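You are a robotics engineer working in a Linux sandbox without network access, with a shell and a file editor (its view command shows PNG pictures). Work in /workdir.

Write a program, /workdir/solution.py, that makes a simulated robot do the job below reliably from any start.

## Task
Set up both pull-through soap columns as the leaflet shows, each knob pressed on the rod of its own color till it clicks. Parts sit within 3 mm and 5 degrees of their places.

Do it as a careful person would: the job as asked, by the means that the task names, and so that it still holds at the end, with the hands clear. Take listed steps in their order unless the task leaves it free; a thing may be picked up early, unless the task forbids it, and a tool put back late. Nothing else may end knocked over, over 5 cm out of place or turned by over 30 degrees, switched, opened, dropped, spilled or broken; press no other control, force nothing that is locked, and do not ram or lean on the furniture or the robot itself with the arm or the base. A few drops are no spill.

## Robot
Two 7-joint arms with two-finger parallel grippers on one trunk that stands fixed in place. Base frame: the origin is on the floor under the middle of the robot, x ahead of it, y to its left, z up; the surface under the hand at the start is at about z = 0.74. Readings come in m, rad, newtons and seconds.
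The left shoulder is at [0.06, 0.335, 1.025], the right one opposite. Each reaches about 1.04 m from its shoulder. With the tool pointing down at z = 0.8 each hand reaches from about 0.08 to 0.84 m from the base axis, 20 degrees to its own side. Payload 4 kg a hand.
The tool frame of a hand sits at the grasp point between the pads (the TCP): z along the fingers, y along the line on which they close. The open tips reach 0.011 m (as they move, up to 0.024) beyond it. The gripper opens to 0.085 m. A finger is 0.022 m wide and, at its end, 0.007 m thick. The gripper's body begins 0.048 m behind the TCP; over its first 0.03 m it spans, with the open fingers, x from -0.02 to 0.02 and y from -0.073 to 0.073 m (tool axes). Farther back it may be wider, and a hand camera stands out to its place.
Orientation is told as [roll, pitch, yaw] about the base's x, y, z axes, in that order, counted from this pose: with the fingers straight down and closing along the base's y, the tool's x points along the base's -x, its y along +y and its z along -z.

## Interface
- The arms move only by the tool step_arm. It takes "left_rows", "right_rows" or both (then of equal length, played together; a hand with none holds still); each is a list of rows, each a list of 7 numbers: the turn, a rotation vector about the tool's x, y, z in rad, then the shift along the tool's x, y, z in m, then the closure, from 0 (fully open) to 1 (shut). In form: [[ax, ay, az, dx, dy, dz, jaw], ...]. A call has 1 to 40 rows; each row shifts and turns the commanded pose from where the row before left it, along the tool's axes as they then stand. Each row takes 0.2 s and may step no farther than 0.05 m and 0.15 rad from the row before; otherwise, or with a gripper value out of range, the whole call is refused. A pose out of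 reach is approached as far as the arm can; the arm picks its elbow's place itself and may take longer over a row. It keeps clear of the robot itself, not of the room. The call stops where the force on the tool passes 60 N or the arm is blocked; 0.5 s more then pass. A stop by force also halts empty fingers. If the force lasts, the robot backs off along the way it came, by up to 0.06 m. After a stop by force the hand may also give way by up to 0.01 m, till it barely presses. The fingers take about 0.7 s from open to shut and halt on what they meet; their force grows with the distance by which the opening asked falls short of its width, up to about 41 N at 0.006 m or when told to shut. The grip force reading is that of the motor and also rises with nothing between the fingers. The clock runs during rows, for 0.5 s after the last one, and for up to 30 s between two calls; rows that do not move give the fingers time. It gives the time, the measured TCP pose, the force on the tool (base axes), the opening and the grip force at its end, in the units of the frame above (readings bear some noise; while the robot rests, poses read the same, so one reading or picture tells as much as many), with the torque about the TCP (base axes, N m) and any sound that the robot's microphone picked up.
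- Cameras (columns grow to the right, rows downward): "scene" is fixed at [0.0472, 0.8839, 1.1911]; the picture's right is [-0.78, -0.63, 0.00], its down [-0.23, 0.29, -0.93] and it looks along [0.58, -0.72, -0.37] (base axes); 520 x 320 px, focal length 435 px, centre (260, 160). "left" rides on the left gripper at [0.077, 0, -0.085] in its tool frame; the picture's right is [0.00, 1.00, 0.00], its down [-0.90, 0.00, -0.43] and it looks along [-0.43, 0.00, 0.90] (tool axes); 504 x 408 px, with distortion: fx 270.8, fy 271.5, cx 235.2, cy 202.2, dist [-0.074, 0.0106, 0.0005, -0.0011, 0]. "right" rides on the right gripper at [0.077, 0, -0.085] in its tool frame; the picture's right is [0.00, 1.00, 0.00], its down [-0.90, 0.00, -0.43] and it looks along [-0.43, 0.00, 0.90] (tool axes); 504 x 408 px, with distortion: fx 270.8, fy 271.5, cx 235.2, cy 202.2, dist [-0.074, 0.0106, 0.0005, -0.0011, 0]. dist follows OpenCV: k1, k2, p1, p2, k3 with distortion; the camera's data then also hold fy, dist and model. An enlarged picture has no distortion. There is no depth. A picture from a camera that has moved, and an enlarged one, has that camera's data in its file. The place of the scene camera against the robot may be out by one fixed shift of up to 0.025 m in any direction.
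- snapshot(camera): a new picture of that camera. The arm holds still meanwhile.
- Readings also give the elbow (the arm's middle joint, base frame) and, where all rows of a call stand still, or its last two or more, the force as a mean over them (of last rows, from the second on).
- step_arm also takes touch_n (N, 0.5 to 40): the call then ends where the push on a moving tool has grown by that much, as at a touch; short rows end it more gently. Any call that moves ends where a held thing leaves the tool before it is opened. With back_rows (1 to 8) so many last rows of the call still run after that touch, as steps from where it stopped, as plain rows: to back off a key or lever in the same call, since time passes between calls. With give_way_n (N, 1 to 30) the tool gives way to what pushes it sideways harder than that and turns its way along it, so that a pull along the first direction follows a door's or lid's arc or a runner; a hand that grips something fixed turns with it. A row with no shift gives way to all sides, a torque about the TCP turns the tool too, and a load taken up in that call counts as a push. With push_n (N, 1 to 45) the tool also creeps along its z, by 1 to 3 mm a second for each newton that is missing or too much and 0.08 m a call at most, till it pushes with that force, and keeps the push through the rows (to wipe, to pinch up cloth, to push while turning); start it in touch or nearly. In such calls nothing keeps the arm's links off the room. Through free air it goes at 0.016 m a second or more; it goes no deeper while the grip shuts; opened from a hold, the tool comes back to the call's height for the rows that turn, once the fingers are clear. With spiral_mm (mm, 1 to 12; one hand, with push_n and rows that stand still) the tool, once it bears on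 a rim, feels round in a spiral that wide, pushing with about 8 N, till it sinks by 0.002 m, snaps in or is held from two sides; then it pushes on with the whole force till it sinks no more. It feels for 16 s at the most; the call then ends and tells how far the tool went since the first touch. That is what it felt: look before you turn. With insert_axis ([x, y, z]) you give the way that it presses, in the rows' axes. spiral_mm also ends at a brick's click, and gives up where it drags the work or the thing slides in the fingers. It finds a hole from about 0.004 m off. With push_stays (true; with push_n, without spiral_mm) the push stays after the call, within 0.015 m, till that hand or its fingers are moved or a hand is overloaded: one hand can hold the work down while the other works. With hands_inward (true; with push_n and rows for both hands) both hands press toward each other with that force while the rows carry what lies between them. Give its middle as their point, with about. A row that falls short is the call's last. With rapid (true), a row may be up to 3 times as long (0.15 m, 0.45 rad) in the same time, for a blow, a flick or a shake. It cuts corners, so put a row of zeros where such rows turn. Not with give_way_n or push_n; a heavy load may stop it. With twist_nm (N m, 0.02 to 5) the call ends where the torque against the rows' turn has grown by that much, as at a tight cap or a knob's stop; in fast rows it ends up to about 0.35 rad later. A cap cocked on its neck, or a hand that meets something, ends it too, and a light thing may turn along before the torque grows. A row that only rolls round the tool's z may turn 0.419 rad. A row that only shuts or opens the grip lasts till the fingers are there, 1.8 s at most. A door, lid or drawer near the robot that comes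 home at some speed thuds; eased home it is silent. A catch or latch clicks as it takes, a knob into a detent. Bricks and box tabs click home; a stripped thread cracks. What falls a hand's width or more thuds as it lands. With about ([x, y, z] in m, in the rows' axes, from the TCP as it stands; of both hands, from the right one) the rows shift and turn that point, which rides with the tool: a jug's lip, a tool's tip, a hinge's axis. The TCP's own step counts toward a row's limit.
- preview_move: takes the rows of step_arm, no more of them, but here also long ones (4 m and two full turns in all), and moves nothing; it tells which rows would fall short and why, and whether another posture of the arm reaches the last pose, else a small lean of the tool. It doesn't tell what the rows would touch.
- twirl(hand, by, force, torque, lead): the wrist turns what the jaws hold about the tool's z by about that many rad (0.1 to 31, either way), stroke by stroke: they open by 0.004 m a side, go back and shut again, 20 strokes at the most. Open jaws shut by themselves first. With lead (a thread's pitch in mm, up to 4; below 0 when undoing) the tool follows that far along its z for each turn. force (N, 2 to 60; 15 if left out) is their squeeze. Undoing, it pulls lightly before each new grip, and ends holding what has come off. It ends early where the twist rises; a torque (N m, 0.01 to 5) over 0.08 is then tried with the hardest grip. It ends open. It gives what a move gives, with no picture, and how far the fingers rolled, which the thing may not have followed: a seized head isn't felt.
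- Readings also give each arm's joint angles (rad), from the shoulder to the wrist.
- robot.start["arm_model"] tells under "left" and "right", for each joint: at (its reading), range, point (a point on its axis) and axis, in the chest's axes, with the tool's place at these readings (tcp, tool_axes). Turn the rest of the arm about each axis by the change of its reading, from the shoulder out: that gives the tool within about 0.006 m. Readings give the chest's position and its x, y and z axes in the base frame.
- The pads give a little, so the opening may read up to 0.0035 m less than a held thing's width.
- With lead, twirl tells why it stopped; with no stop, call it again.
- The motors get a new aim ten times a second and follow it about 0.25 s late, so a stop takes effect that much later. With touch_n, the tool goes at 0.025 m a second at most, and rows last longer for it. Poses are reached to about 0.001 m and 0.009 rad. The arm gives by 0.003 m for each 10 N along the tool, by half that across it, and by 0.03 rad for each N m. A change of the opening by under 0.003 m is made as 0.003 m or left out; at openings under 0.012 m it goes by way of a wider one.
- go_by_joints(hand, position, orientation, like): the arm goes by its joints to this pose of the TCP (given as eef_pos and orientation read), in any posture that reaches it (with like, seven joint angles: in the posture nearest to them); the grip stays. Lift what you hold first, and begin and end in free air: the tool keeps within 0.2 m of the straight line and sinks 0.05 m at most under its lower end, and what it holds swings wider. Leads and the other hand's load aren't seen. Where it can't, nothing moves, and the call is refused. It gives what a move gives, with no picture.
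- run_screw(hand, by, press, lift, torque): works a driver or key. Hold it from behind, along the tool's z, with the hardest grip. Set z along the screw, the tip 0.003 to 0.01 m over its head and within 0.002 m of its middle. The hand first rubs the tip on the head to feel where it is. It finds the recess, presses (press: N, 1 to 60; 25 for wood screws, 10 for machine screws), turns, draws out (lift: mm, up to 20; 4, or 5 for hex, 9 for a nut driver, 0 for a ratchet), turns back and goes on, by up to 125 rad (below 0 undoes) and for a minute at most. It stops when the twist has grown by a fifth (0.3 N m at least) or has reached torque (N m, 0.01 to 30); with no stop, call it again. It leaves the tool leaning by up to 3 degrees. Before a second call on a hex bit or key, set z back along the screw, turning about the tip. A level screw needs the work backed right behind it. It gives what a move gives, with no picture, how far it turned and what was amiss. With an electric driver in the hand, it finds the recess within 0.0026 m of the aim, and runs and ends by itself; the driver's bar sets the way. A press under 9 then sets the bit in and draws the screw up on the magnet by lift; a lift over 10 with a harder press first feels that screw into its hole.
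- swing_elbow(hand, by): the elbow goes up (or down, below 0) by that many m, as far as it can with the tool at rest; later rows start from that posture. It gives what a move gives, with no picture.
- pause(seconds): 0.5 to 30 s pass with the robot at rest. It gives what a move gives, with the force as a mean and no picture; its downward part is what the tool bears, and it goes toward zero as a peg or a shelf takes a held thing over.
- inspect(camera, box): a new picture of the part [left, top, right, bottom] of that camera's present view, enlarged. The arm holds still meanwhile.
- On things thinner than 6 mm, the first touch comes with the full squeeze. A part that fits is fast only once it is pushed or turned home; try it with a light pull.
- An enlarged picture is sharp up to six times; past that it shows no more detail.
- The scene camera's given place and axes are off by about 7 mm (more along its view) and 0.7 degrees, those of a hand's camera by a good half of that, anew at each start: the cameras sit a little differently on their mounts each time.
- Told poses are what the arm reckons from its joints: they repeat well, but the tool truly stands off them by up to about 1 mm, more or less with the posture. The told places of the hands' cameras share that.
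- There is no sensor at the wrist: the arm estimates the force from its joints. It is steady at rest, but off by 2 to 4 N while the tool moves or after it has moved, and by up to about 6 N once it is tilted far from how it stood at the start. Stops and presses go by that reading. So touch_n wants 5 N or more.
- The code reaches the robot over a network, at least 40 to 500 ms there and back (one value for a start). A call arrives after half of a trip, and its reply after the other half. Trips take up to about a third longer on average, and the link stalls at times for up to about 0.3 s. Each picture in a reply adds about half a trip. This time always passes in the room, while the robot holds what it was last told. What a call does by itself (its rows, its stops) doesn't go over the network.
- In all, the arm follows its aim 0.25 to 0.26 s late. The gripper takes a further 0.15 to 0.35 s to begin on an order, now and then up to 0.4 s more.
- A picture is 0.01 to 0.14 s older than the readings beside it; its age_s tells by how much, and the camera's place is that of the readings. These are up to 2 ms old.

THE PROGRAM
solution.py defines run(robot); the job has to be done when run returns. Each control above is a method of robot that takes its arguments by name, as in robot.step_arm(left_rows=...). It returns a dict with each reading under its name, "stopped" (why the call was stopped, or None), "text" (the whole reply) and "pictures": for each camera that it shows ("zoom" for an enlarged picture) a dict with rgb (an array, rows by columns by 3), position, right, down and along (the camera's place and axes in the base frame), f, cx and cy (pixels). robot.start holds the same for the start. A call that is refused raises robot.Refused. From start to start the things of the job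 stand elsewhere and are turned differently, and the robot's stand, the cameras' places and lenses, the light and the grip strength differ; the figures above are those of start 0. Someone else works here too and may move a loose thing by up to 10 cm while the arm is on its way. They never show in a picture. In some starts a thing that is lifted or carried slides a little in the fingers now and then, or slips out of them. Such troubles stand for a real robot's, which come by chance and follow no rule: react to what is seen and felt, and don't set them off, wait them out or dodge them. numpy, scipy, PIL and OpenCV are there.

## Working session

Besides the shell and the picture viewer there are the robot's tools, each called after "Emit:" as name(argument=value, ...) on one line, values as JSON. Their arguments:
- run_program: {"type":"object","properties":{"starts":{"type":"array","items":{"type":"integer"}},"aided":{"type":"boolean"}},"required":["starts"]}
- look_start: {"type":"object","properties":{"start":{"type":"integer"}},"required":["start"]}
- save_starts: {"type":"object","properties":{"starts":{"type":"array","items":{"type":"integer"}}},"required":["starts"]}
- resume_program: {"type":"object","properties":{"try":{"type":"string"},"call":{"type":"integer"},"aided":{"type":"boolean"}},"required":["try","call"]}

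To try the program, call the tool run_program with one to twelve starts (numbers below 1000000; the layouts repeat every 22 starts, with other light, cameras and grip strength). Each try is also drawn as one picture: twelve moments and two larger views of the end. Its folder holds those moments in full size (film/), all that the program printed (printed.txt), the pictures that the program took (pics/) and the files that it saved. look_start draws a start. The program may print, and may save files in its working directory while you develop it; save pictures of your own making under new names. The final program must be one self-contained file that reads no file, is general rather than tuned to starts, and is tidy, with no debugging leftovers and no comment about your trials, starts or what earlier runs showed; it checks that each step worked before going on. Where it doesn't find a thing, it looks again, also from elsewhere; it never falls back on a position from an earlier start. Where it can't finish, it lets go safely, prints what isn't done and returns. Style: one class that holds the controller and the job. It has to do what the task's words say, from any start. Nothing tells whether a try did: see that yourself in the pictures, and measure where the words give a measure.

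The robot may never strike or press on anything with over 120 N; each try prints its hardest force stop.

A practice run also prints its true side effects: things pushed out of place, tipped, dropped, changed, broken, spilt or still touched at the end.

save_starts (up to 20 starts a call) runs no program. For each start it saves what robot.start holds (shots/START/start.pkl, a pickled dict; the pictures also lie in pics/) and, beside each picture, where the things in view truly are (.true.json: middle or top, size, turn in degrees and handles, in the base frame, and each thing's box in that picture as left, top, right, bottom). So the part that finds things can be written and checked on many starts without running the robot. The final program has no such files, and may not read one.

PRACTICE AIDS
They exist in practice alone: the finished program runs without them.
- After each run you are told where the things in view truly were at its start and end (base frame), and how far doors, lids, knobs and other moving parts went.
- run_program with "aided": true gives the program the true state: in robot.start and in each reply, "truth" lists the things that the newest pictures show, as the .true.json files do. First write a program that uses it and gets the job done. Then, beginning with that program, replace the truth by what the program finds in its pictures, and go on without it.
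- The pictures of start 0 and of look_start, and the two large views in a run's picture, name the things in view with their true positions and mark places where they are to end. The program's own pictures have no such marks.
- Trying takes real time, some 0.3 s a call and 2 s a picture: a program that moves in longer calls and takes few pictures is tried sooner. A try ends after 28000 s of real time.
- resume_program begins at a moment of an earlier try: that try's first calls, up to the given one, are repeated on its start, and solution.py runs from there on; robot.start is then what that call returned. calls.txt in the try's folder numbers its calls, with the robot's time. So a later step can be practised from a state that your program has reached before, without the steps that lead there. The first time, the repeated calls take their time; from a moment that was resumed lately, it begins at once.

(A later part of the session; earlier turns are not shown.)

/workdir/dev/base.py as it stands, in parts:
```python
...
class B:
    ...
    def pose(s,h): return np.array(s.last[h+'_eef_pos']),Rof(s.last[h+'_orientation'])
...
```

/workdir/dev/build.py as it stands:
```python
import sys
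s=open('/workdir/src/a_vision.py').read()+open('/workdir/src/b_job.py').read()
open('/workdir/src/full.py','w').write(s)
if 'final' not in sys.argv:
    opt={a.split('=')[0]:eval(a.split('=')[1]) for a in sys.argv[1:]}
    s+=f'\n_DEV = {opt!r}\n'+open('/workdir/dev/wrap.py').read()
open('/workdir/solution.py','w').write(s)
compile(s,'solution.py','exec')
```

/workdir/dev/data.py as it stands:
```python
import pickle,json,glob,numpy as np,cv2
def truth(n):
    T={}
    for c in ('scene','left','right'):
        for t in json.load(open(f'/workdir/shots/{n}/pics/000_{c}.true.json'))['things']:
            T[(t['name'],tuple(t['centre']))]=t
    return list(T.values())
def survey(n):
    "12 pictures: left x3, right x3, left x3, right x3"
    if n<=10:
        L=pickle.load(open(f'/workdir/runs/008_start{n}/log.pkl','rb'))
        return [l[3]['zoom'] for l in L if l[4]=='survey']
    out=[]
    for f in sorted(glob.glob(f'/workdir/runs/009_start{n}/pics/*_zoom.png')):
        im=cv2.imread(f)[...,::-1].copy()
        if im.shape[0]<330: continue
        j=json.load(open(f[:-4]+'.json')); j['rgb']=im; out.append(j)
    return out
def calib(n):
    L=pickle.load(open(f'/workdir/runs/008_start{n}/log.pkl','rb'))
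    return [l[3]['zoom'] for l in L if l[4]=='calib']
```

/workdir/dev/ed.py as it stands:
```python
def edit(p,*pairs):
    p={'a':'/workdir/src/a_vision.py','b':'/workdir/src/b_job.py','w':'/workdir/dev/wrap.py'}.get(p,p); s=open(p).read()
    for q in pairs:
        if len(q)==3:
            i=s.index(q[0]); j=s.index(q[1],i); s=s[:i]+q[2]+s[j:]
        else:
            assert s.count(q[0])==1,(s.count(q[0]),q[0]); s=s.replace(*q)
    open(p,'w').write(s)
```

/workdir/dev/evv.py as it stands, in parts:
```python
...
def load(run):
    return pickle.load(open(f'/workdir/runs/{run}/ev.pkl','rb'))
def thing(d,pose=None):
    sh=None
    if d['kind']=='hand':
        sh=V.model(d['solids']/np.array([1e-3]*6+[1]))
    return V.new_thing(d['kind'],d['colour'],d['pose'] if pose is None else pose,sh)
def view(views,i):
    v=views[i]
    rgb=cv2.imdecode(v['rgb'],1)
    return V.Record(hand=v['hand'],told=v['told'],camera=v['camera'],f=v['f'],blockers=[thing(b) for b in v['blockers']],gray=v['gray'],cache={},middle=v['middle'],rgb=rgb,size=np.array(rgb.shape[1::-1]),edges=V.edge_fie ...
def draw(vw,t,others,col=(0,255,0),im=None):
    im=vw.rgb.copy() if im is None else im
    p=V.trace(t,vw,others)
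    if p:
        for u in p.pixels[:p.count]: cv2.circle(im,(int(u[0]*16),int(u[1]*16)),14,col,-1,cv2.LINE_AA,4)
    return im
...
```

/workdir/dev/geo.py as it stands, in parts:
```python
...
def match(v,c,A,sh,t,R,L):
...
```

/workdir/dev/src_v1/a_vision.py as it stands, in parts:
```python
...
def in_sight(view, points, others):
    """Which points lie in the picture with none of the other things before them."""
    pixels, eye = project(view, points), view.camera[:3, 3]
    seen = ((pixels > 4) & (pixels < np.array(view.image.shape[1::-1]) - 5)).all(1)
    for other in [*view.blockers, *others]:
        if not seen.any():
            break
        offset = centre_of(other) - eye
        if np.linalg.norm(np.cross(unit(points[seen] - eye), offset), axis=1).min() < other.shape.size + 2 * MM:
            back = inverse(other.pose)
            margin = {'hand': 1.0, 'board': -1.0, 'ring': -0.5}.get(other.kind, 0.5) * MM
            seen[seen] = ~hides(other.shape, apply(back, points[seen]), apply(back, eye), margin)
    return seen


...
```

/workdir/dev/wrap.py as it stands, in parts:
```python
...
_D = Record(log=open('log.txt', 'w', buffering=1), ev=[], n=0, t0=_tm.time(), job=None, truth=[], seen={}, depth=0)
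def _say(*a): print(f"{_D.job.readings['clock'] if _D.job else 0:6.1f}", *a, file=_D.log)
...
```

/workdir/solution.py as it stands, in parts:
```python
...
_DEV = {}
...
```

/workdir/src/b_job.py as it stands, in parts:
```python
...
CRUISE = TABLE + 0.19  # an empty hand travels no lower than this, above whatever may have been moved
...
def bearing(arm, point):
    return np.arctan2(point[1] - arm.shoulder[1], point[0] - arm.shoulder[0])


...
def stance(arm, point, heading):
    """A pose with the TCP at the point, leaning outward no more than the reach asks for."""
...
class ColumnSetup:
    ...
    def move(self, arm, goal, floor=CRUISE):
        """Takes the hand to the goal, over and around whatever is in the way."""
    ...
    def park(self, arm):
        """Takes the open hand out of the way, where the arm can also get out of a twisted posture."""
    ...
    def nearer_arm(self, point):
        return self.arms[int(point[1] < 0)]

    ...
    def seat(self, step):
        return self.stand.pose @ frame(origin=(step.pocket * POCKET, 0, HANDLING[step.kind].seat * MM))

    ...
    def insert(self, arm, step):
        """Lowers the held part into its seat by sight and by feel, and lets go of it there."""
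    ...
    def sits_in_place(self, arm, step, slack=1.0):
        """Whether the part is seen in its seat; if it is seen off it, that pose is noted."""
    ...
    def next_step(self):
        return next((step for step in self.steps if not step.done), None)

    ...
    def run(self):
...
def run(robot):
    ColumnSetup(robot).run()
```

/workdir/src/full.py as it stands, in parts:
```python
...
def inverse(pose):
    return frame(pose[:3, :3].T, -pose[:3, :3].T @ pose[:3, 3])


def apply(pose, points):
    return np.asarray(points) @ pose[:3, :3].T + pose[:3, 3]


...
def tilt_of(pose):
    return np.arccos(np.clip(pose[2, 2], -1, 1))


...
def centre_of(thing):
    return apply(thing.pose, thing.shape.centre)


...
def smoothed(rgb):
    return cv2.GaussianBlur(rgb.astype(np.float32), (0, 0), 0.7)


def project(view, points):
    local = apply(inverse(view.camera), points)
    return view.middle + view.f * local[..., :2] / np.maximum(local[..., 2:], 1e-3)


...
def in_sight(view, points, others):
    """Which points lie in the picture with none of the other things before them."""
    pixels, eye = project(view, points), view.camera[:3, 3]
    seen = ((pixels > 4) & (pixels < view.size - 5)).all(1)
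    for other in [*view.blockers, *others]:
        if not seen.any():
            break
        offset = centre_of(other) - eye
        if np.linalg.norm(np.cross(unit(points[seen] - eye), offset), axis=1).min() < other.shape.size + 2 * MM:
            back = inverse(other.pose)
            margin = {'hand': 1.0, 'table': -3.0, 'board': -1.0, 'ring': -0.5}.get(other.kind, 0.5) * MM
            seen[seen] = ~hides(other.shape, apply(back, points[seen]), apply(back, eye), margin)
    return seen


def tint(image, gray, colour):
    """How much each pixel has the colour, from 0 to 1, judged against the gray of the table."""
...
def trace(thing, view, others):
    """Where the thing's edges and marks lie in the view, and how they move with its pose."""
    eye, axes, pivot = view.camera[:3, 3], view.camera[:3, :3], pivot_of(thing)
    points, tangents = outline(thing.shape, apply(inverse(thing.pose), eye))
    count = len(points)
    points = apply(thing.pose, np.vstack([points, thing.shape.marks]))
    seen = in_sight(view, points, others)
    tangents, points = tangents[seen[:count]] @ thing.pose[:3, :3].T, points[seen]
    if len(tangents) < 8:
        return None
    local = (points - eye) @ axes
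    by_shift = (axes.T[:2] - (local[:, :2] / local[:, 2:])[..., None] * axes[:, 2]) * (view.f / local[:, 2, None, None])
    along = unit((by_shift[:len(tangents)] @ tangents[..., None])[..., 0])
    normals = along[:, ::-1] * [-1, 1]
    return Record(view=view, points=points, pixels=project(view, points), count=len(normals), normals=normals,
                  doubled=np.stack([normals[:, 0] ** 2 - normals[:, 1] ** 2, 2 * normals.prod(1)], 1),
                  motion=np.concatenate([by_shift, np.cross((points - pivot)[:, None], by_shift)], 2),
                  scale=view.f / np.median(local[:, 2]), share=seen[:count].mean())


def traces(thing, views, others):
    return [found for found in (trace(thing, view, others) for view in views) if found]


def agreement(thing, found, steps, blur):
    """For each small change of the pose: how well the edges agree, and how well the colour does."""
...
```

```bash
cd /workdir && cat > dev/e3.py <<'E'
import sys; sys.path.insert(0,'/workdir/dev')
from ed import edit
edit('w',("""        _D.job.run()
""","""        _D.job.run()
        j = _D.job
        if _DEV.get('audit') and not j.next_step():
            arm = j.nearer_arm(centre_of(j.stand)); res = {}
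            for roll in (0.6, 2.6, 4.6):
                for st in j.steps[-2:]:
                    p = j.seat(st)[:3, 3]
                    try: j.move(arm, stance(arm, [*p[:2], CRUISE + 0.03], bearing(arm, p) + roll * arm.side))
                    except RuntimeError: continue
                    j.sits_in_place(arm, st, 0); res.setdefault(st.colour, []).append((inverse(j.seat(st)) @ st.part.pose @ [0, 0, 0.012, 1])[:2] * 1e3)
            for c, v in res.items(): _say('AUDIT', c, np.round(np.mean(v, 0), 1).tolist(), round(float(np.linalg.norm(np.mean(v, 0))), 1), np.round(v, 1).tolist())
            j.park(arm)
"""))
E
python dev/e3.py && python dev/build.py audit=1
```

```text
(no output)
```

Emit:
run_program(starts=[43,44,45,50,34,39], aided=true)

```text
start 43: the program ran to its end; ended at 580 s after 376 calls; force stops 0; side effects: none; picture: runs/023_start43/film.png
truly, at the start (base frame, m): column stand middle [0.483, -0.004, 0.777], turned 148.0 degrees; double ring yoke middle [0.584, 0.232, 0.75], turned -98.0 degrees; end cup middle [0.32, 0.219, 0.756], turned -33.0 degrees; column tube middle [0.489, 0.348, 0.791], turned -52.0 degrees; pink disc rod middle [0.405, 0.276, 0.809], turned -178.0 degrees; spoked rod guide middle [0.32, 0.339, 0.753], turned 41.0 degrees; end cup middle [0.553, -0.433, 0.756], turned 160.0 degrees; column tube middle [0.282, -0.274, 0.79], turned -44.0 degrees; teal disc rod middle [0.592, -0.266, 0.809], turned 111.0 degrees; spoked rod guide middle [0.326, -0.396, 0.753], turned 0.0 degrees; pink knob middle [0.504, -0.314, 0.757], turned -40.0 degrees; teal knob middle [0.53, -0.363, 0.757], turned 77.0 degrees; right column parts board middle [0.455, -0.337, 0.746], turned -83.0 degrees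; left column parts board middle [0.463, 0.314, 0.746], turned -95.0 degrees; column mould leaflet middle [0.798, -0.047, 0.873], turned -82.0 degrees
truly, at the end (base frame, m): column stand middle [0.483, -0.004, 0.777], turned 148.0 degrees; double ring yoke middle [0.484, -0.004, 0.81], turned -32.0 degrees; end cup middle [0.43, 0.03, 0.767], turned -33.0 degrees; column tube middle [0.429, 0.03, 0.806], turned -51.0 degrees; pink disc rod middle [0.429, 0.03, 0.824], turned -176.0 degrees; spoked rod guide middle [0.429, 0.03, 0.852], turned 41.0 degrees; end cup middle [0.539, -0.038, 0.767], turned 175.0 degrees; column tube middle [0.538, -0.037, 0.806], turned -43.0 degrees; teal disc rod middle [0.538, -0.036, 0.824], turned 111.0 degrees; spoked rod guide middle [0.538, -0.037, 0.852], turned 0.0 degrees; pink knob middle [0.429, 0.03, 0.888], turned -36.0 degrees; teal knob middle [0.538, -0.036, 0.888], turned 77.0 degrees; right column parts board middle [0.455, -0.337, 0.746], turned -83.0 degrees; left column parts board middle [0.463, 0.314, 0.746], turned -95.0 degrees
Both columns are set up.

start 44: the program ran to its end; ended at 778 s after 624 calls; force stops 0; side effects: none; picture: runs/023_start44/film.png
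truly, at the start (base frame, m): column stand middle [0.602, 0.073, 0.777], turned -87.0 degrees; double ring yoke middle [0.665, 0.437, 0.75], turned -120.0 degrees; end cup middle [0.519, 0.394, 0.756], turned 133.0 degrees; column tube middle [0.627, 0.264, 0.791], turned -70.0 degrees; pink disc rod middle [0.545, 0.315, 0.809], turned -87.0 degrees; spoked rod guide middle [0.404, 0.427, 0.753], turned -21.0 degrees; end cup middle [0.389, -0.132, 0.755], turned -19.0 degrees; column tube middle [0.662, -0.129, 0.791], turned -130.0 degrees; teal disc rod middle [0.588, -0.339, 0.809], turned -19.0 degrees; spoked rod guide middle [0.697, -0.324, 0.753], turned 127.0 degrees; pink knob middle [0.572, -0.118, 0.755], turned 159.0 degrees; teal knob middle [0.477, -0.171, 0.757], turned -129.0 degrees; right column parts board middle [0.552, -0.237, 0.746], turned -89.0 degrees; left column parts board middle [0.543, 0.365, 0.746], turned -87.0 degrees
truly, at the end (base frame, m): column stand middle [0.602, 0.073, 0.777], turned -87.0 degrees; double ring yoke middle [0.602, 0.073, 0.81], turned -87.0 degrees; end cup middle [0.599, 0.137, 0.767], turned 149.0 degrees; column tube middle [0.599, 0.136, 0.806], turned -70.0 degrees; pink disc rod middle [0.599, 0.136, 0.824], turned -88.0 degrees; spoked rod guide middle [0.599, 0.136, 0.852], turned -20.0 degrees; end cup middle [0.607, 0.01, 0.767], turned -34.0 degrees; column tube middle [0.606, 0.01, 0.806], turned -130.0 degrees; teal disc rod middle [0.606, 0.01, 0.824], turned -19.0 degrees; spoked rod guide middle [0.606, 0.01, 0.852], turned 128.0 degrees; pink knob middle [0.599, 0.136, 0.888], turned 158.0 degrees; teal knob middle [0.606, 0.01, 0.888], turned -129.0 degrees; left column parts board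 middle [0.543, 0.365, 0.746], turned -87.0 degrees
Mishap: no hand can take the guide from where it is.
Mishap: no hand can take the guide from where it is.
Mishap: no hand can take the guide from where it is.
Both columns are set up.

start 45: the program ran to its end; ended at 637 s after 439 calls; force stops 0; side effects: none; picture: runs/023_start45/film.png
truly, at the start (base frame, m): column stand middle [0.562, -0.046, 0.777], turned 152.0 degrees; double ring yoke middle [0.603, 0.255, 0.75], turned -92.0 degrees; end cup middle [0.421, 0.227, 0.756], turned 1.0 degrees; column tube middle [0.452, 0.36, 0.791], turned -179.0 degrees; pink disc rod middle [0.342, 0.196, 0.809], turned -43.0 degrees; spoked rod guide middle [0.365, 0.308, 0.753], turned 168.0 degrees; end cup middle [0.408, -0.214, 0.756], turned 116.0 degrees; column tube middle [0.579, -0.2, 0.79], turned -175.0 degrees; teal disc rod middle [0.455, -0.312, 0.809], turned 173.0 degrees; spoked rod guide middle [0.365, -0.439, 0.752], turned 49.0 degrees; pink knob middle [0.629, -0.318, 0.757], turned 77.0 degrees; teal knob middle [0.643, -0.232, 0.757], turned 178.0 degrees; right column parts board middle [0.49, -0.32, 0.746], turned -90.0 degrees; left column parts board middle [0.491, 0.258, 0.746], turned -92.0 degrees
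truly, at the end (base frame, m): column stand middle [0.562, -0.046, 0.777], turned 152.0 degrees; double ring yoke middle [0.562, -0.046, 0.81], turned -28.0 degrees; end cup middle [0.506, -0.017, 0.767], turned 1.0 degrees; column tube middle [0.505, -0.017, 0.806], turned -179.0 degrees; pink disc rod middle [0.506, -0.017, 0.824], turned -43.0 degrees; spoked rod guide middle [0.505, -0.017, 0.852], turned 168.0 degrees; end cup middle [0.619, -0.076, 0.767], turned 131.0 degrees; column tube middle [0.619, -0.076, 0.806], turned -176.0 degrees; teal disc rod middle [0.619, -0.075, 0.824], turned 173.0 degrees; spoked rod guide middle [0.619, -0.075, 0.852], turned 50.0 degrees; pink knob middle [0.506, -0.017, 0.888], turned 77.0 degrees; teal knob middle [0.619, -0.075, 0.888], turned 163.0 degrees; right column parts board middle [0.49, -0.32, 0.746], turned -90.0 degrees; left column parts board middle [0.491, 0.258, 0.746], turned -92.0 degrees
Mishap: the cup slipped out of the left hand.
Both columns are set up.

start 50: the program ran to its end; ended at 497 s after 372 calls; force stops 0; side effects: none; picture: runs/023_start50/film.png
truly, at the start (base frame, m): column stand middle [0.573, 0.121, 0.777], turned 108.0 degrees; double ring yoke middle [0.632, 0.478, 0.75], turned -122.0 degrees; end cup middle [0.388, 0.301, 0.756], turned 105.0 degrees; column tube middle [0.487, 0.505, 0.791], turned 56.0 degrees; pink disc rod middle [0.506, 0.352, 0.809], turned -88.0 degrees; spoked rod guide middle [0.593, 0.324, 0.753], turned -157.0 degrees; end cup middle [0.395, -0.082, 0.756], turned -178.0 degrees; column tube middle [0.577, -0.188, 0.791], turned -32.0 degrees; teal disc rod middle [0.563, -0.075, 0.809], turned -4.0 degrees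; spoked rod guide middle [0.369, -0.256, 0.752], turned 170.0 degrees; pink knob middle [0.641, -0.069, 0.757], turned -152.0 degrees; teal knob middle [0.462, -0.229, 0.757], turned 7.0 degrees; right column parts board middle [0.527, -0.16, 0.746], turned -89.0 degrees; left column parts board middle [0.504, 0.402, 0.746], turned -88.0 degrees; column mould leaflet middle [0.918, 0.01, 0.873], turned -80.0 degrees
truly, at the end (base frame, m): column stand middle [0.573, 0.121, 0.777], turned 108.0 degrees; double ring yoke middle [0.573, 0.121, 0.81], turned -72.0 degrees; end cup middle [0.554, 0.182, 0.767], turned 105.0 degrees; column tube middle [0.554, 0.182, 0.806], turned 56.0 degrees; pink disc rod middle [0.554, 0.182, 0.824], turned -88.0 degrees; spoked rod guide middle [0.554, 0.182, 0.852], turned -157.0 degrees; end cup middle [0.593, 0.06, 0.767], turned -178.0 degrees; column tube middle [0.592, 0.061, 0.806], turned -32.0 degrees; teal disc rod middle [0.592, 0.06, 0.824], turned -3.0 degrees; spoked rod guide middle [0.592, 0.06, 0.852], turned 170.0 degrees; pink knob middle [0.554, 0.182, 0.888], turned -167.0 degrees; teal knob middle [0.592, 0.06, 0.888], turned 7.0 degrees; left column parts board middle [0.504, 0.402, 0.746], turned -88.0 degrees; thumb nut middle [0.568, -0.718, 0.746], turned -90.0 degrees; thumb nut middle [0.642, -0.718, 0.746], turned -90.0 degrees
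Both columns are set up.

start 34: the program ran to its end; ended at 669 s after 396 calls; force stops 0; side effects: none; picture: runs/023_start34/film.png
truly, at the start (base frame, m): column stand middle [0.511, 0.105, 0.777], turned 106.0 degrees; double ring yoke middle [0.579, 0.501, 0.75], turned 82.0 degrees; end cup middle [0.323, 0.324, 0.756], turned 23.0 degrees; column tube middle [0.381, 0.51, 0.79], turned -24.0 degrees; pink disc rod middle [0.401, 0.377, 0.809], turned 147.0 degrees; spoked rod guide middle [0.306, 0.447, 0.753], turned -175.0 degrees; end cup middle [0.31, -0.052, 0.756], turned -120.0 degrees; column tube middle [0.478, -0.282, 0.791], turned -154.0 degrees; teal disc rod middle [0.486, -0.136, 0.809], turned 138.0 degrees; spoked rod guide middle [0.351, -0.228, 0.753], turned -5.0 degrees; pink knob middle [0.454, -0.051, 0.755], turned 17.0 degrees; teal knob middle [0.593, -0.172, 0.755], turned -63.0 degrees; left column parts board middle [0.466, 0.401, 0.746], turned -82.0 degrees; right column parts board middle [0.43, -0.168, 0.746], turned -95.0 degrees
truly, at the end (base frame, m): column stand middle [0.511, 0.105, 0.777], turned 106.0 degrees; double ring yoke middle [0.511, 0.105, 0.81], turned 106.0 degrees; end cup middle [0.494, 0.166, 0.767], turned 24.0 degrees; column tube middle [0.494, 0.166, 0.806], turned -24.0 degrees; pink disc rod middle [0.494, 0.167, 0.824], turned 147.0 degrees; spoked rod guide middle [0.494, 0.167, 0.852], turned -174.0 degrees; end cup middle [0.529, 0.044, 0.767], turned -121.0 degrees; column tube middle [0.528, 0.044, 0.806], turned -154.0 degrees; teal disc rod middle [0.528, 0.044, 0.824], turned 138.0 degrees; spoked rod guide middle [0.528, 0.044, 0.852], turned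 -6.0 degrees; pink knob middle [0.494, 0.167, 0.888], turned 5.0 degrees; teal knob middle [0.528, 0.044, 0.888], turned -60.0 degrees; left column parts board middle [0.466, 0.401, 0.746], turned -82.0 degrees; thumb nut middle [0.518, -0.718, 0.746], turned -90.0 degrees; thumb nut middle [0.592, -0.718, 0.746], turned -90.0 degrees
Both columns are set up.

start 39: the program ran to its end; ended at 560 s after 402 calls; force stops 0; side effects: none; picture: runs/023_start39/film.png
truly, at the start (base frame, m): column stand middle [0.516, -0.087, 0.777], turned -14.0 degrees; double ring yoke middle [0.568, 0.264, 0.75], turned -104.0 degrees; end cup middle [0.282, 0.204, 0.754], turned -71.0 degrees; column tube middle [0.368, 0.186, 0.791], turned 60.0 degrees; pink disc rod middle [0.446, 0.121, 0.809], turned -150.0 degrees; spoked rod guide middle [0.602, 0.115, 0.751], turned -99.0 degrees; end cup middle [0.32, -0.306, 0.756], turned -122.0 degrees; column tube middle [0.554, -0.257, 0.791], turned 24.0 degrees; teal disc rod middle [0.451, -0.276, 0.809], turned -22.0 degrees; spoked rod guide middle [0.323, -0.465, 0.753], turned -127.0 degrees; pink knob middle [0.541, -0.371, 0.757], turned -46.0 degrees; teal knob middle [0.599, -0.43, 0.754], turned -86.0 degrees; right column parts board middle [0.441, -0.363, 0.746], turned -69.0 degrees; left column parts board middle [0.449, 0.223, 0.746], turned -92.0 degrees
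truly, at the end (base frame, m): column stand middle [0.516, -0.087, 0.777], turned -14.0 degrees; double ring yoke middle [0.516, -0.087, 0.81], turned -14.0 degrees; end cup middle [0.453, -0.072, 0.767], turned -71.0 degrees; column tube middle [0.453, -0.072, 0.806], turned 61.0 degrees; pink disc rod middle [0.453, -0.071, 0.824], turned -150.0 degrees; spoked rod guide middle [0.453, -0.071, 0.852], turned -97.0 degrees; end cup middle [0.578, -0.102, 0.767], turned -92.0 degrees; column tube middle [0.579, -0.102, 0.806], turned 23.0 degrees; teal disc rod middle [0.578, -0.102, 0.824], turned -23.0 degrees; spoked rod guide middle [0.579, -0.102, 0.852], turned -126.0 degrees; pink knob middle [0.453, -0.071, 0.888], turned -46.0 degrees; teal knob middle [0.578, -0.102, 0.888], turned -85.0 degrees; right column parts board middle [0.441, -0.363, 0.746], turned -69.0 degrees
Both columns are set up.
```

```bash
cd /workdir; for r in runs/023_*; do echo $r; awk '/advance knob/{p=1} /AUDIT/{print} p&&/sits_in_place knob m|release knob/{print}' $r/log.txt | cut -c1-110 | sed -E 's/ +fit\[[0-9]+\] sits_in_place knob//; s/ h-?[0-9.]+$//' | awk '/AUDIT/{print; next} {a[n++]=$0} END{for(i=0;i<n-6;i++) print a[i]}' ; done
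```

```text
runs/023_start34
 659.8 AUDIT teal [0.7, 0.3] 0.8 [[0.4, 0.2], [0.9, 0.0], [0.8, 0.7]]
 659.8 AUDIT pink [0.6, -0.7] 0.9 [[0.2, -1.1], [1.0, -0.7], [0.6, -0.3]]
 550.7 release knob rel [-62.7, -1.3, 136.9] t1.1
 554.8 m0.90 rel [-62.6, -0.9, 137.1] t1.0
 565.4 release knob rel [-63.6, 0.6, 137.0] t1.3
 568.6 m0.90 rel [-63.4, 0.3, 137.3] t0.1
 568.6 m0.89 rel [-63.4, 0.4, 137.0] t0.8
 606.4 release knob rel [65.6, -2.0, 136.6] t1.5
 610.5 m0.92 rel [62.2, -1.5, 137.1] t1.0
 622.6 release knob rel [64.0, -0.3, 138.4] t1.0
 625.9 m0.87 rel [64.3, -0.8, 136.7] t0.8
 625.9 m0.86 rel [64.4, -0.7, 136.7] t0.7
runs/023_start39
 553.0 AUDIT teal [-0.1, -1.0] 1.0 [[-0.6, -0.8], [0.2, -0.6], [0.0, -1.5]]
 553.0 AUDIT pink [0.4, 0.4] 0.6 [[-0.2, 0.6], [0.8, 0.5], [0.7, 0.2]]
 466.6 release knob rel [-66.6, -3.0, 136.7] t0.8
 470.1 m0.86 rel [-65.3, -1.6, 136.9] t0.4
 478.2 release knob rel [-63.7, -0.3, 137.6] t0.5
 480.9 m0.88 rel [-64.2, -0.6, 136.8] t0.8
 480.9 m0.88 rel [-64.1, -0.8, 137.3] t0.2
 512.4 release knob rel [64.7, -0.5, 137.8] t0.3
 515.2 m0.88 rel [65.8, 1.3, 136.7] t0.6
 523.5 release knob rel [64.7, -0.1, 137.1] t0.7
 526.2 m0.89 rel [64.4, 0.6, 136.8] t0.2
 526.2 m0.89 rel [64.4, 0.6, 136.9] t0.1
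runs/023_start43
 572.6 AUDIT teal [0.4, -1.1] 1.2 [[0.2, -1.4], [0.3, -1.1], [0.6, -0.9]]
 572.6 AUDIT pink [-0.3, 0.1] 0.3 [[-0.7, 0.1], [-0.3, 0.1], [0.2, 0.1]]
 501.0 release knob rel [-64.3, -2.1, 135.4] t0.5
 504.5 m0.93 rel [-63.9, -1.3, 137.9] t0.4
 504.5 m0.93 rel [-63.8, -1.4, 138.0] t0.4
 539.5 release knob rel [63.7, -0.8, 134.4] t0.6
 542.8 m0.88 rel [63.4, 0.1, 137.5] t0.1
 542.8 m0.87 rel [63.5, 0.1, 137.5] t0.5
runs/023_start44
 771.1 AUDIT teal [0.9, 0.3] 1.0 [[0.5, -0.5], [1.5, 0.3], [0.9, 1.0]]
 771.1 AUDIT pink [-0.7, -0.2] 0.7 [[-0.9, -1.0], [-0.2, -0.1], [-0.9, 0.5]]
 685.6 release knob rel [-61.5, -1.7, 136.7] t0.9
 689.0 m0.85 rel [-62.6, -0.4, 136.8] t0.5
 696.7 release knob rel [-63.7, 0.5, 136.9] t0.7
 699.2 m0.89 rel [-63.5, 0.1, 137.0] t0.1
 699.2 m0.89 rel [-63.5, 0.2, 136.8] t0.8
 734.5 release knob rel [62.8, -1.8, 136.4] t0.4
 737.9 m0.85 rel [62.5, -1.1, 137.0] t0.1
 745.3 release knob rel [63.2, -0.3, 138.0] t0.1
 747.8 m0.83 rel [63.5, -0.4, 136.9] t0.6
 747.8 m0.81 rel [63.6, -0.5, 137.0] t0.4
runs/023_start45
 629.2 AUDIT teal [0.1, -0.7] 0.7 [[-0.1, -0.8], [0.2, -0.3], [0.2, -0.9]]
 629.2 AUDIT pink [-0.6, 0.4] 0.8 [[-0.9, 0.4], [-0.5, 0.7], [-0.5, 0.1]]
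 548.4 release knob rel [-63.9, -1.5, 135.6] t0.8
 552.1 m0.83 rel [-63.9, -0.9, 137.0] t0.4
 552.1 m0.82 rel [-63.9, -0.8, 137.0] t0.4
 584.9 release knob rel [64.0, 0.0, 138.3] t0.3
 587.8 m0.74 rel [65.4, 0.8, 137.3] t0.4
 597.2 release knob rel [64.9, 0.0, 137.7] t0.6
 600.0 m0.81 rel [63.6, 0.5, 137.2] t0.6
 600.0 m0.80 rel [63.5, 0.4, 137.3] t0.5
runs/023_start50
 489.6 AUDIT teal [0.0, 1.0] 1.0 [[-0.1, 0.8], [0.2, 0.8], [0.0, 1.3]]
 489.6 AUDIT pink [0.3, -0.8] 0.9 [[0.2, -1.1], [0.5, -0.8], [0.3, -0.6]]
 428.3 release knob rel [-62.9, -0.8, 136.4] t1.0
 431.7 m0.87 rel [-64.1, 1.0, 136.7] t0.9
 431.7 m0.88 rel [-64.1, 0.8, 136.8] t0.7
 460.4 release knob rel [64.7, -1.1, 135.5] t1.1
 463.5 m0.86 rel [64.3, -0.6, 136.8] t0.6
 463.5 m0.85 rel [64.3, -0.6, 136.7] t1.3
```

```bash
cd /workdir && awk '/advance guide white -1/{p=1} /advance knob/{p=0} p' runs/023_start44/log.txt | grep -E "TROUBLE|TRUTH|measure|plan |find |preview|advance|guide white" | cut -c1-260
```

```text
 488.6 === advance guide white -1 real 800
 488.6 plan NONE [2.0s ev371]
 497.5 measure guide m0.53 [549.5, -184.9, 753.4] t173.6 h-179.5 ERR [-148, 139, -7] tilt 0 [0.4s ev381]
 497.5 plan NONE [1.7s ev381]
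 497.5 TROUBLE RuntimeError('no hand can take the guide from where it is') 
 497.5 === advance guide white -1 real 811
 534.0 find guide NONE [3.2s ev394]
 534.0 find ring NONE [0.8s ev409]
   guide white m0.82 [598.4, 136.9, 844.9] t0.1 h92.9
   guide white m0.64 [549.7, -184.1, 751.2] t176.0 h-179.7
 534.0 plan NONE [1.5s ev412]
 548.9 measure guide m0.53 [549.5, -184.9, 753.6] t173.0 h179.8 ERR [-148, 139, -7] tilt 0 [0.4s ev422]
 548.9 plan NONE [1.9s ev422]
 548.9 TROUBLE RuntimeError('no hand can take the guide from where it is') 
 548.9 === advance guide white -1 real 883
 578.6 find ring NONE [1.0s ev436]
   guide white m0.82 [598.5, 137.0, 844.4] t0.2 h93.0
   guide white m0.67 [547.6, -184.9, 754.1] t179.5 h179.5
 578.6 plan NONE [1.8s ev439]
 588.9 measure guide m0.54 [549.2, -185.0, 754.4] t172.5 h179.5 ERR [-149, 139, -6] tilt 0 [0.4s ev449]
 588.9 plan NONE [2.0s ev449]
 588.9 TROUBLE RuntimeError('no hand can take the guide from where it is') 
 588.9 === advance guide white -1 real 951
 618.4 find guide m0.55 [696.9, -321.7, 768.8] t177.7 h-179.8 [5.8s ev469]
 618.4 find ring m0.78 [550.4, -185.3, 740.0] t0.0 h-0.0 [1.0s ev472]
   guide white m0.82 [598.5, 137.0, 843.6] t0.1 h93.1
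   guide white m0.64 [697.3, -321.6, 768.5] t179.9 h-179.8
 618.4 plan guide right cost 1.70 lean 148 open 73 roll 1.4->0.9 spot [462.9, -246.9, 774.2] t91.0 h-66.9 [0.5s ev475]
 633.3 measure guide m0.82 [696.0, -322.3, 746.4] t0.2 h0.0 ERR [-1, 2, 1] tilt 0 [0.4s ev483]
 633.3 plan guide right cost 0.00 lean 0 open 73 roll 1.1->1.7 seat [0.1s ev483]
 635.6 measure guide m0.84 [696.1, -322.7, 746.2] t0.2 h0.0 ERR [-1, 1, 1] tilt 0 [0.1s ev485]
 635.6 plan guide right cost 0.01 lean 0 open 73 roll 1.1->1.7 seat [0.2s ev485]
 645.2 measure_load guide m0.65 in tool [-0.4, -0.7, -23.5] t2.2 h-0.0 ERR [-1, 1, 0] tilt 2 [0.1s ev487]
 655.7   TRUTH spoked rod guide [0.605, 0.01, 0.852] 0
```

```bash
cd /workdir && grep -E "find (guide|ring)|^   (guide|ring|board)" runs/023_start44/log.txt | head -12 | cut -c1-150; python - <<'E'
import sys; sys.path[:0]=['/workdir/src','/workdir/dev']
import evv,numpy as np, full as V
ev,views=evv.load('023_start44')
for i,e in enumerate(ev[:330]):
    if e['start']['kind']=='guide' and e['clock']<140: print(i,e['who'],round(e['clock']),(e['start']['pose'][:3,3]*1e3).round(),round(np.degrees(V.tilt_of(e['start']['pose']))),'->',(e['pose'][:3,3]*1e3).round(),round(np.degrees(V.tilt_of(e['pose']))),round(e['match'],2),round(e['evidence']),e['views'])
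E
```

```text
  77.7 find guide m0.72 [406.3, 427.4, 745.5] t1.4 h0.1 [1.1s ev47]
  77.7 find guide m0.67 [547.5, -185.0, 754.4] t179.1 h-180.0 [5.6s ev56]
  77.7 find ring m0.50 [546.6, 315.6, 740.0] t0.0 h0.0 [1.0s ev71]
  77.7 find ring NONE [1.0s ev74]
   board tan m0.84 [544.9, 364.3, 739.5] t0.1 h92.4
   board tan m0.70 [549.9, -235.2, 741.5] t0.1 h91.1
   guide white m0.77 [406.1, 427.4, 745.2] t0.2 h0.1
   guide white m0.67 [547.5, -185.0, 754.4] t179.1 h-180.0
   ring brown m0.50 [546.6, 315.6, 740.0] t0.0 h0.0
   ring brown m0.00 None
 118.5 find guide NONE [3.2s ev124]
 171.7 find ring NONE [0.9s ev160]
44 likely_fits 78 [406. 428. 744.] 0 -> [406. 427. 745.] 1 0.72 196 [3, 12, 7]
45 likely_fits 78 [ 698. -322.  744.] 0 -> [ 697. -322.  747.] 0 0.62 141 [21, 17, 13]
46 likely_fits 78 [ 544. -186.  744.] 0 -> [ 548. -183.  744.] 11 0.0 -139 [24, 14, 17]
47 likely_fits 78 [ 698. -322.  744.] 0 -> [ 697. -322.  747.] 0 0.62 141 [21, 17, 13]
48 likely_fits 78 [ 544. -186.  744.] 0 -> [ 548. -183.  744.] 11 0.0 -139 [24, 14, 17]
49 likely_fits 78 [ 690. -308.  744.] 0 -> [ 697. -322.  747.] 0 0.62 141 [21, 17, 13]
50 likely_fits 78 [ 665. -301.  772.] 91 -> [ 681. -311.  775.] 108 0.38 38 [21, 17, 13]
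51 likely_fits 78 [ 719. -315.  772.] 91 -> [ 707. -321.  752.] 52 0.5 73 [21, 17, 13]
52 likely_fits 78 [ 661. -320.  772.] 91 -> [ 682. -318.  770.] 117 0.46 78 [21, 17, 13]
53 likely_fits 78 [ 702. -324.  759.] 180 -> [ 697. -322.  762.] 165 0.56 127 [21, 17, 13]
54 likely_fits 78 [ 548. -186.  759.] 180 -> [ 547. -185.  754.] 179 0.67 157 [17, 24, 2]
55 likely_fits 78 [ 718. -322.  759.] 180 -> [ 697. -322.  768.] 174 0.56 140 [21, 17, 13]
107 at_rest 78 [406. 427. 746.] 0 -> [406. 427. 745.] 0 0.77 218 [3, 11, 7]
108 at_rest 78 [ 547. -185.  761.] 180 -> [ 545. -187.  758.] 180 0.0 -128 [17, 24, 2]
114 refresh 118 [ 547. -185.  754.] 179 -> [ 540. -181.  757.] 166 0.0 -39 [33]
115 likely_fits 118 [ 542. -178.  744.] 0 -> [ 542. -178.  748.] 9 0.0 -53 [33]
116 likely_fits 118 [356. -38. 744.] 0 -> [356. -36. 737.] 2 0.05 -43 [33]
117 likely_fits 118 [358. -22. 744.] 0 -> [357. -26. 742.] 3 0.07 -37 [33]
118 likely_fits 118 [335. -45. 772.] 91 -> [333. -37. 773.] 85 0.11 -30 [33]
119 likely_fits 118 [ 580. -389.  772.] 91 -> [ 583. -387.  762.] 72 0.0 -51 [33]
120 likely_fits 118 [ 491. -434.  772.] 91 -> [ 486. -437.  773.] 83 0.0 -56 [33]
121 likely_fits 118 [ 548. -184.  759.] 180 -> [ 544. -180.  760.] 178 0.0 -41 [33]
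122 likely_fits 118 [358. -28. 759.] 180 -> [352. -29. 763.] 174 0.08 -44 [33]
123 likely_fits 118 [356. -44. 759.] 180 -> [350. -39. 752.] 159 0.08 -50 [33]
```

```bash
cd /workdir && python - <<'E'
import sys; sys.path[:0]=['/workdir/src','/workdir/dev']
import evv,numpy as np, full as V, cv2
ev,views=evv.load('023_start44')
rows=[]
for k in (45,54):
    e=ev[k]; row=[]; row2=[]
    for i in e['views']:
        vw=evv.view(views,i); t=evv.thing(e['start'],e['pose'])
        c=V.project(vw,V.centre_of(t)).astype(int); im=evv.draw(vw,t,[evv.thing(o) for o in e['others']])
        crop=lambda im: cv2.resize(cv2.getRectSubPix(im,(140,140),tuple(map(float,c))),(210,210))
        tn=(V.tint(V.smoothed(vw.rgb),vw.gray,'white')*255).astype(np.uint8)
        row+= [crop(vw.rgb[...,::-1].copy()),crop(cv2.cvtColor(tn,cv2.COLOR_GRAY2BGR))]
        print(k,i,vw.hand,round(vw.f),vw.gray.round(), np.round([x[0] for x in V.agreement(t,V.traces(t,[vw],[]),np.zeros((1,6)),0)],2))
    rows.append(np.hstack(row))
cv2.imwrite('dev/m.png',np.vstack(rows))
E
```

```text
45 21 right 447 [142. 140. 126.] [0.73 1.  ]
45 17 right 452 [142. 140. 126.] [0.79 1.  ]
45 13 right 243 [142. 140. 126.] [0.62 0.92]
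54 17 right 452 [142. 140. 126.] [0.42 0.  ]
54 24 right 447 [142. 140. 126.] [0.54 0.  ]
54 2 left 452 [168. 157. 138.] [0.54 0.  ]
```

View /workdir/dev/m.png

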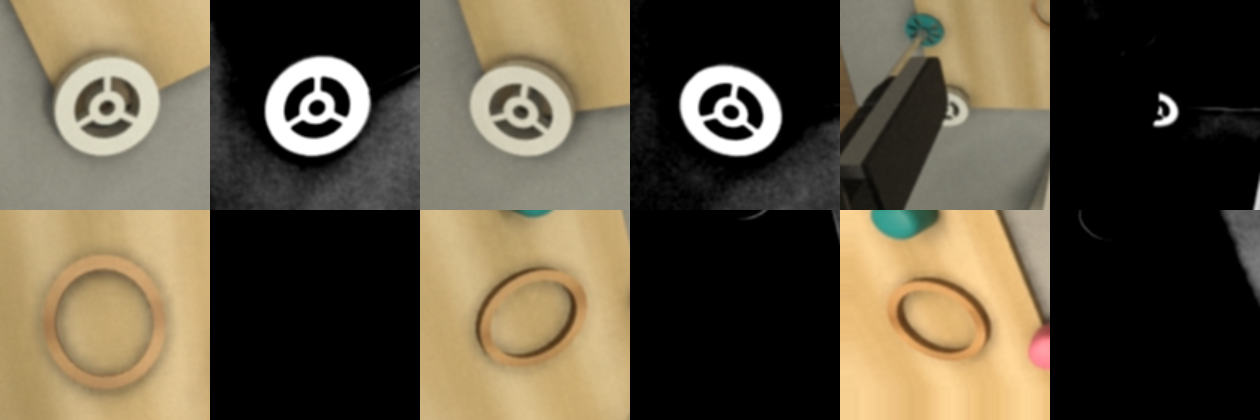

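```bash
cd /workdir && python - <<'E'
import sys; sys.path[:0]=['/workdir/src','/workdir/dev']
import evv,numpy as np, full as V, cv2
ev,views=evv.load('023_start44')
e=ev[54]; t=evv.thing(e['start'],e['pose']); o=[evv.thing(o) for o in e['others']]
for i in e['views']:
    p=V.trace(t,evv.view(views,i),o); print(p.count,len(p.pixels)-p.count)
E
cat dev/t4.py dev/sv.py; ls runs | tr '\n' ' ' | sed 's/_start[0-9]*//g' | tr ' ' '\n' | uniq -c | tr '\n' ' '; cat runs/022_start50/pics/746_zoom.json | head -c 600
```

```text
145 0
147 0
134 0
import sys,time; sys.path[:0]=['dev','src']
from data import *; from mont import mont
import a_vision as V
from a_vision import *
from viz import overlay
CAM=frame(Rotation.from_matrix(np.array([[0,1,0],[-.903,0,-.43],[-.43,0,.903]]).T).as_matrix(),[.077,0,-.085])
def mk(p,h):
    v=new_view(p,h,[]); v.blockers=[new_thing('hand',None,v.told@inverse(CAM),model(finger_solids(.085)))]; return v
def tr(n,name): return [t for t in truth(n) if name in t['name']]
def pick(q,views,others,k=4):
    out=[]
    for a in sorted(traces(q,views,others),key=lambda a:-a.share*a.scale**.5):
        if all(np.linalg.norm(a.view.camera[:3,3]-b.camera[:3,3])>.01 for b in out): out.append(a.view)
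    return out[:k]
def cands(kind,col,views,others,count,doubt,ways=('upright',),sub=None):
    t=new_thing(kind,col); out=[]; U=[unexplained(v,others) for v in views]
    for w in ways:
        for p in candidates(t,attitudes(kind,w),U,count):
            q=moved(t,p); out.append(fit(q,pick(q,U,others,3),others,doubt))
    return sorted(out,key=lambda a:-a.evidence)
def world(n,verbose=True):
    t0=time.time(); P=survey(n); H={'left':[mk(p,'left') for p in P[:3]+P[6:9]],'right':[mk(p,'right') for p in P[3:6]+P[9:]]}
    for h in H:
        g=table_gray(H[h])
        for v in H[h]: v.gray=g
    views=H['left']+H['right']; wide=[v for v in views if v.f<300]
    lf=cands('leaflet','white',wide,[],2,(.012,.003,.005,.06))[0]
    st=cands('stand','brown',wide,[lf],2,(.006,.004,.005,.06))[0]; t1=time.time()
    msg=f'{n} '
    for h in H:
        C=[mk(p,h) for p in (calib(n)[:4] if h=='left' else calib(n)[4:])] if n<=10 else []
        for v in C: v.gray=H[h][0].gray
        S=[]
        for v in C+H[h]:
            f=fit(st,[v],[],(.007,.007,.01,.05)); p=trace(f,v,[])
            if p and f.match>.5 and p.count>120: S.append((f,p))
        m,st.pose=mount_correction(st,S)
        for v in H[h]: v.camera=v.told@m
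        if verbose>1: print(h,len(S),np.round([f.match for f,_ in S],2),(m[:3,3]*1e3).round(1),(rotation_vector(m[:3,:3])*1e3).round(1))
    t2=time.time()
    lf=fit(lf,wide,[],(.008,.002,.005,.03)); W=[lf,st]
    spec=[('board','tan',2,'board'),('cup','orange',2,'cup'),('yoke','black',1,'yoke'),('guide','white',2,'guide'),('rod','pink',1,'pink disc'),('rod','teal',1,'teal disc'),('knob','pink',1,'pink knob'),('knob','teal',1,'teal knob'),('ring','brown',2,None),('tube',None,2,'tube')]
    def err(t,name):
        e=[np.linalg.norm(centre_of(t)-q['centre']) for q in tr(n,name)]
        return f'{min(e)*1e3:.0f}' if e else '?'
    msg+=f'leaf {lf.match:.2f}/{err(lf,"leaflet")} stand {st.match:.2f}/{err(st,"stand")} '
    for kind,col,k,name in spec:
        d={'board':(.008,.0003,.001,.05),'ring':(.003,.0005,.001,.01)}.get(kind,(.004,.003,.13,.06))
        c=cands(kind,col,wide if kind=='board' else views,W,k+(3 if kind=='tube' else 1),d); got=[]
        for q in c:
            if all(gap(q,g)>.04 for g in got): got.append(q)
        W+=got[:k]; msg+=f'{kind[:2]} '+' '.join(f'{q.match:.2f}'+(f'/{err(q,name)}' if name else '') for q in got[:k])+(f' ({got[k].match:.2f}) ' if len(got)>k else ' ')
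    print(msg,f'{t1-t0:.0f}+{t2-t1:.0f}+{time.time()-t2:.0f}s',flush=True)
    return W,views
if __name__=='__main__':
    A=list(map(int,sys.argv[1:]))
    for n in A: W,views=world(n,2 if len(A)==1 else 1)
    if len(A)==1: mont([overlay(V,views[i],W,W) for i in (3,4,5,9,10,11)],3,'dev/m.png')
import sys,time,pickle; sys.path[:0]=['/workdir/dev','/workdir/src']
import full as V
from full import *
from mont import mont
def load(run,k):
    d=pickle.load(open(f'/workdir/runs/{run}/survey{k}.pkl','rb'))
    for v in d['views']:
        v.rgb=cv2.imdecode(v.rgb,1); v.edges=edge_field(smoothed(v.rgb)); v.cache={}
    j=ColumnSetup.__new__(ColumnSetup); j.things=d['things']; j.table=d['table']; j.steps=d['steps']; j.surveys=k
    for t in j.things: t.shape=SHAPES[t.kind]
    j.leaflet,j.stand=j.things[:2]
    j.arms=[Record(name=n,side=s,load=None,shoulder=np.array([0.06,0.335*s,1.025])) for n,s in(('left',1),('right',-1))]
    return j,d['views'],d['truth']
def crop(vw,c,half,n=300,t=None,others=()):
    u=project(vw,np.array(c)[None])[0]; d=apply(inverse(vw.camera),np.array(c))[2]; h=half*vw.f/d
    M=np.array([[2*h/n,0,u[0]-h],[0,2*h/n,u[1]-h]])
    im=cv2.warpAffine(vw.rgb,M,(n,n),flags=cv2.INTER_CUBIC|cv2.WARP_INVERSE_MAP)
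    p=t and trace(t,vw,others)
    if p:
        for q in (p.pixels[:p.count]-(u-h))*n/2/h: cv2.circle(im,(int(q[0]*16),int(q[1]*16)),10,(0,255,0),-1,cv2.LINE_AA,4)
    return im
      1 003       1 004       1 005       1 006       1 007      11 008      11 009       1 010      10 011       5 012       8 013       8 014       1 015       8 016       8 017       8 018       8 019       8 020       6 021       8 022       6 023 {"position": [0.4817, 0.1593, 1.0354], "right": [-0.2972, 0.9548, -0.0028], "down": [0.8609, 0.2692, 0.4318], "along": [0.413, 0.1259, -0.902], "f": 1329.1, "cx": 247.7, "cy": 163.3, "age_s": 0.023}
```

```bash
cd /workdir && cat > dev/e4.py <<'E'
import sys; sys.path.insert(0,'/workdir/dev')
from ed import edit
edit('a',
("""    count = len(points)
    points = apply(thing.pose, np.vstack([points, thing.shape.marks]))
    seen = in_sight(view, points, others)
    tangents, points = tangents[seen[:count]] @ thing.pose[:3, :3].T, points[seen]
    if len(tangents) < 8:
        return None
""","""    points, marks = apply(thing.pose, points), apply(thing.pose, thing.shape.marks)
    seen = in_sight(view, points, others)
    if seen.sum() < 8:
        return None
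    marks = marks[in_sight(view, marks, [other for other in others if other.kind != 'board'])]
    tangents, points = tangents[seen] @ thing.pose[:3, :3].T, np.vstack([points[seen], marks])
"""),
("share=seen[:count].mean())","share=seen.mean())"),
("{'hand': 1.0, 'table': -3.0, 'board'","{'hand': 1.0, 'board'"))
E
python dev/e4.py && python dev/build.py && cat > dev/s1.py <<'E'
"""first-survey results in logs vs truth"""
import glob,re,sys,json,numpy as np
sys.path[:0]=['/workdir/src','/workdir/dev']
from data import truth
H={'cup':10,'yoke':4.5,'tube':45,'rod':63,'guide':7.5,'knob':11}
for f in sorted(sum([glob.glob(f'/workdir/runs/{p}_*/log.txt') for p in sys.argv[1:]],[])):
    run=f.split('/')[-2]; n=int(run.split('start')[1]); T=truth(n%22); L=open(f).read().split('\n')
    i=next(k for k,l in enumerate(L) if ' survey ' in l); msg=''
    for l in L[i+1:i+18]:
        m=re.match(r'   (\w+) (\w+) m(\S+) (None|\[.*?\])(?: t(\S+))?',l)
        if not m: continue
        k=m.group(1)
        if m.group(4)=='None': msg+=f' {k}:NONE'; continue
        if k not in H: continue
        p=np.array(eval(m.group(4))); c=[t for t in T if k in t['name'] and 'board' not in t['name'] and not(k=='rod' and 'guide' in t['name'])]
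        if not c: continue
        q=min(c,key=lambda q:np.linalg.norm(np.array(q['centre'][:2])*1e3-p[:2])); d=np.linalg.norm(np.array(q['centre'][:2])*1e3-p[:2]); t=float(m.group(5))
        if d>14 or abs(t-q['tilt'])>25 or float(m.group(3))<0.52: msg+=f" {k}:m{m.group(3)} d{d:.0f} t{t:.0f}/{q['tilt']}"
    ns=sum(' survey ' in l for l in L); tr=sum('TROUBLE' in l for l in L)
    if msg or ns-1>tr: print(run,msg,f'| surveys {ns} troubles {tr}')
E
python dev/s1.py 016 017 018 019 020 023
```

```text
016_start11  tube:m0.51 d8 t11/11 | surveys 4 troubles 4
016_start7  board:NONE ring:NONE | surveys 2 troubles 1
017_start20  rod:m0.48 d2 t7/0 | surveys 14 troubles 12
018_start20  rod:m0.50 d1 t6/0 | surveys 13 troubles 12
018_start7  board:NONE | surveys 4 troubles 3
019_start28  rod:m0.45 d3 t11/0 tube:m0.45 d2 t0/0 | surveys 1 troubles 0
019_start30  | surveys 5 troubles 3
020_start37  knob:m0.70 d1 t0/98 | surveys 2 troubles 1
020_start38  rod:m0.51 d1 t6/0 | surveys 1 troubles 0
020_start41  ring:NONE | surveys 5 troubles 4
023_start44  guide:m0.67 d204 t179/0 ring:NONE | surveys 7 troubles 3
```

```bash
cd /workdir && for r in runs/019_* runs/020_*; do echo -n "${r#runs/}: "; grep TROUBLE $r/log.txt | sed -E "s/TROUBLE RuntimeError\(//; s/'\) *//; s/'the //; s/ out of the//; s/ hand//" | tr -s ' ' | tr '\n' ';'; echo; done
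```

```text
019_start26: 
019_start27: 
019_start28: 
019_start29: 
019_start30:  142.9 cup slipped left; 360.6 tube slipped right; 452.7 tube stuck 5 mm above its seat;
019_start31: 
019_start32:  233.5 yoke slipped left; 306.6 yoke slipped left; 546.8 rod slipped left;
019_start33: 
020_start34: 
020_start35:  390.8 rod slipped left; 606.4 knob slipped right;
020_start36:  163.9 cup slipped right;
020_start37:  147.2 cup slipped right;
020_start38: 
020_start39: 
020_start40: 
020_start41:  189.3 yoke slipped left; 328.5 tube slipped right; 379.9 tube slipped right; 545.4 guide slipped right;
```

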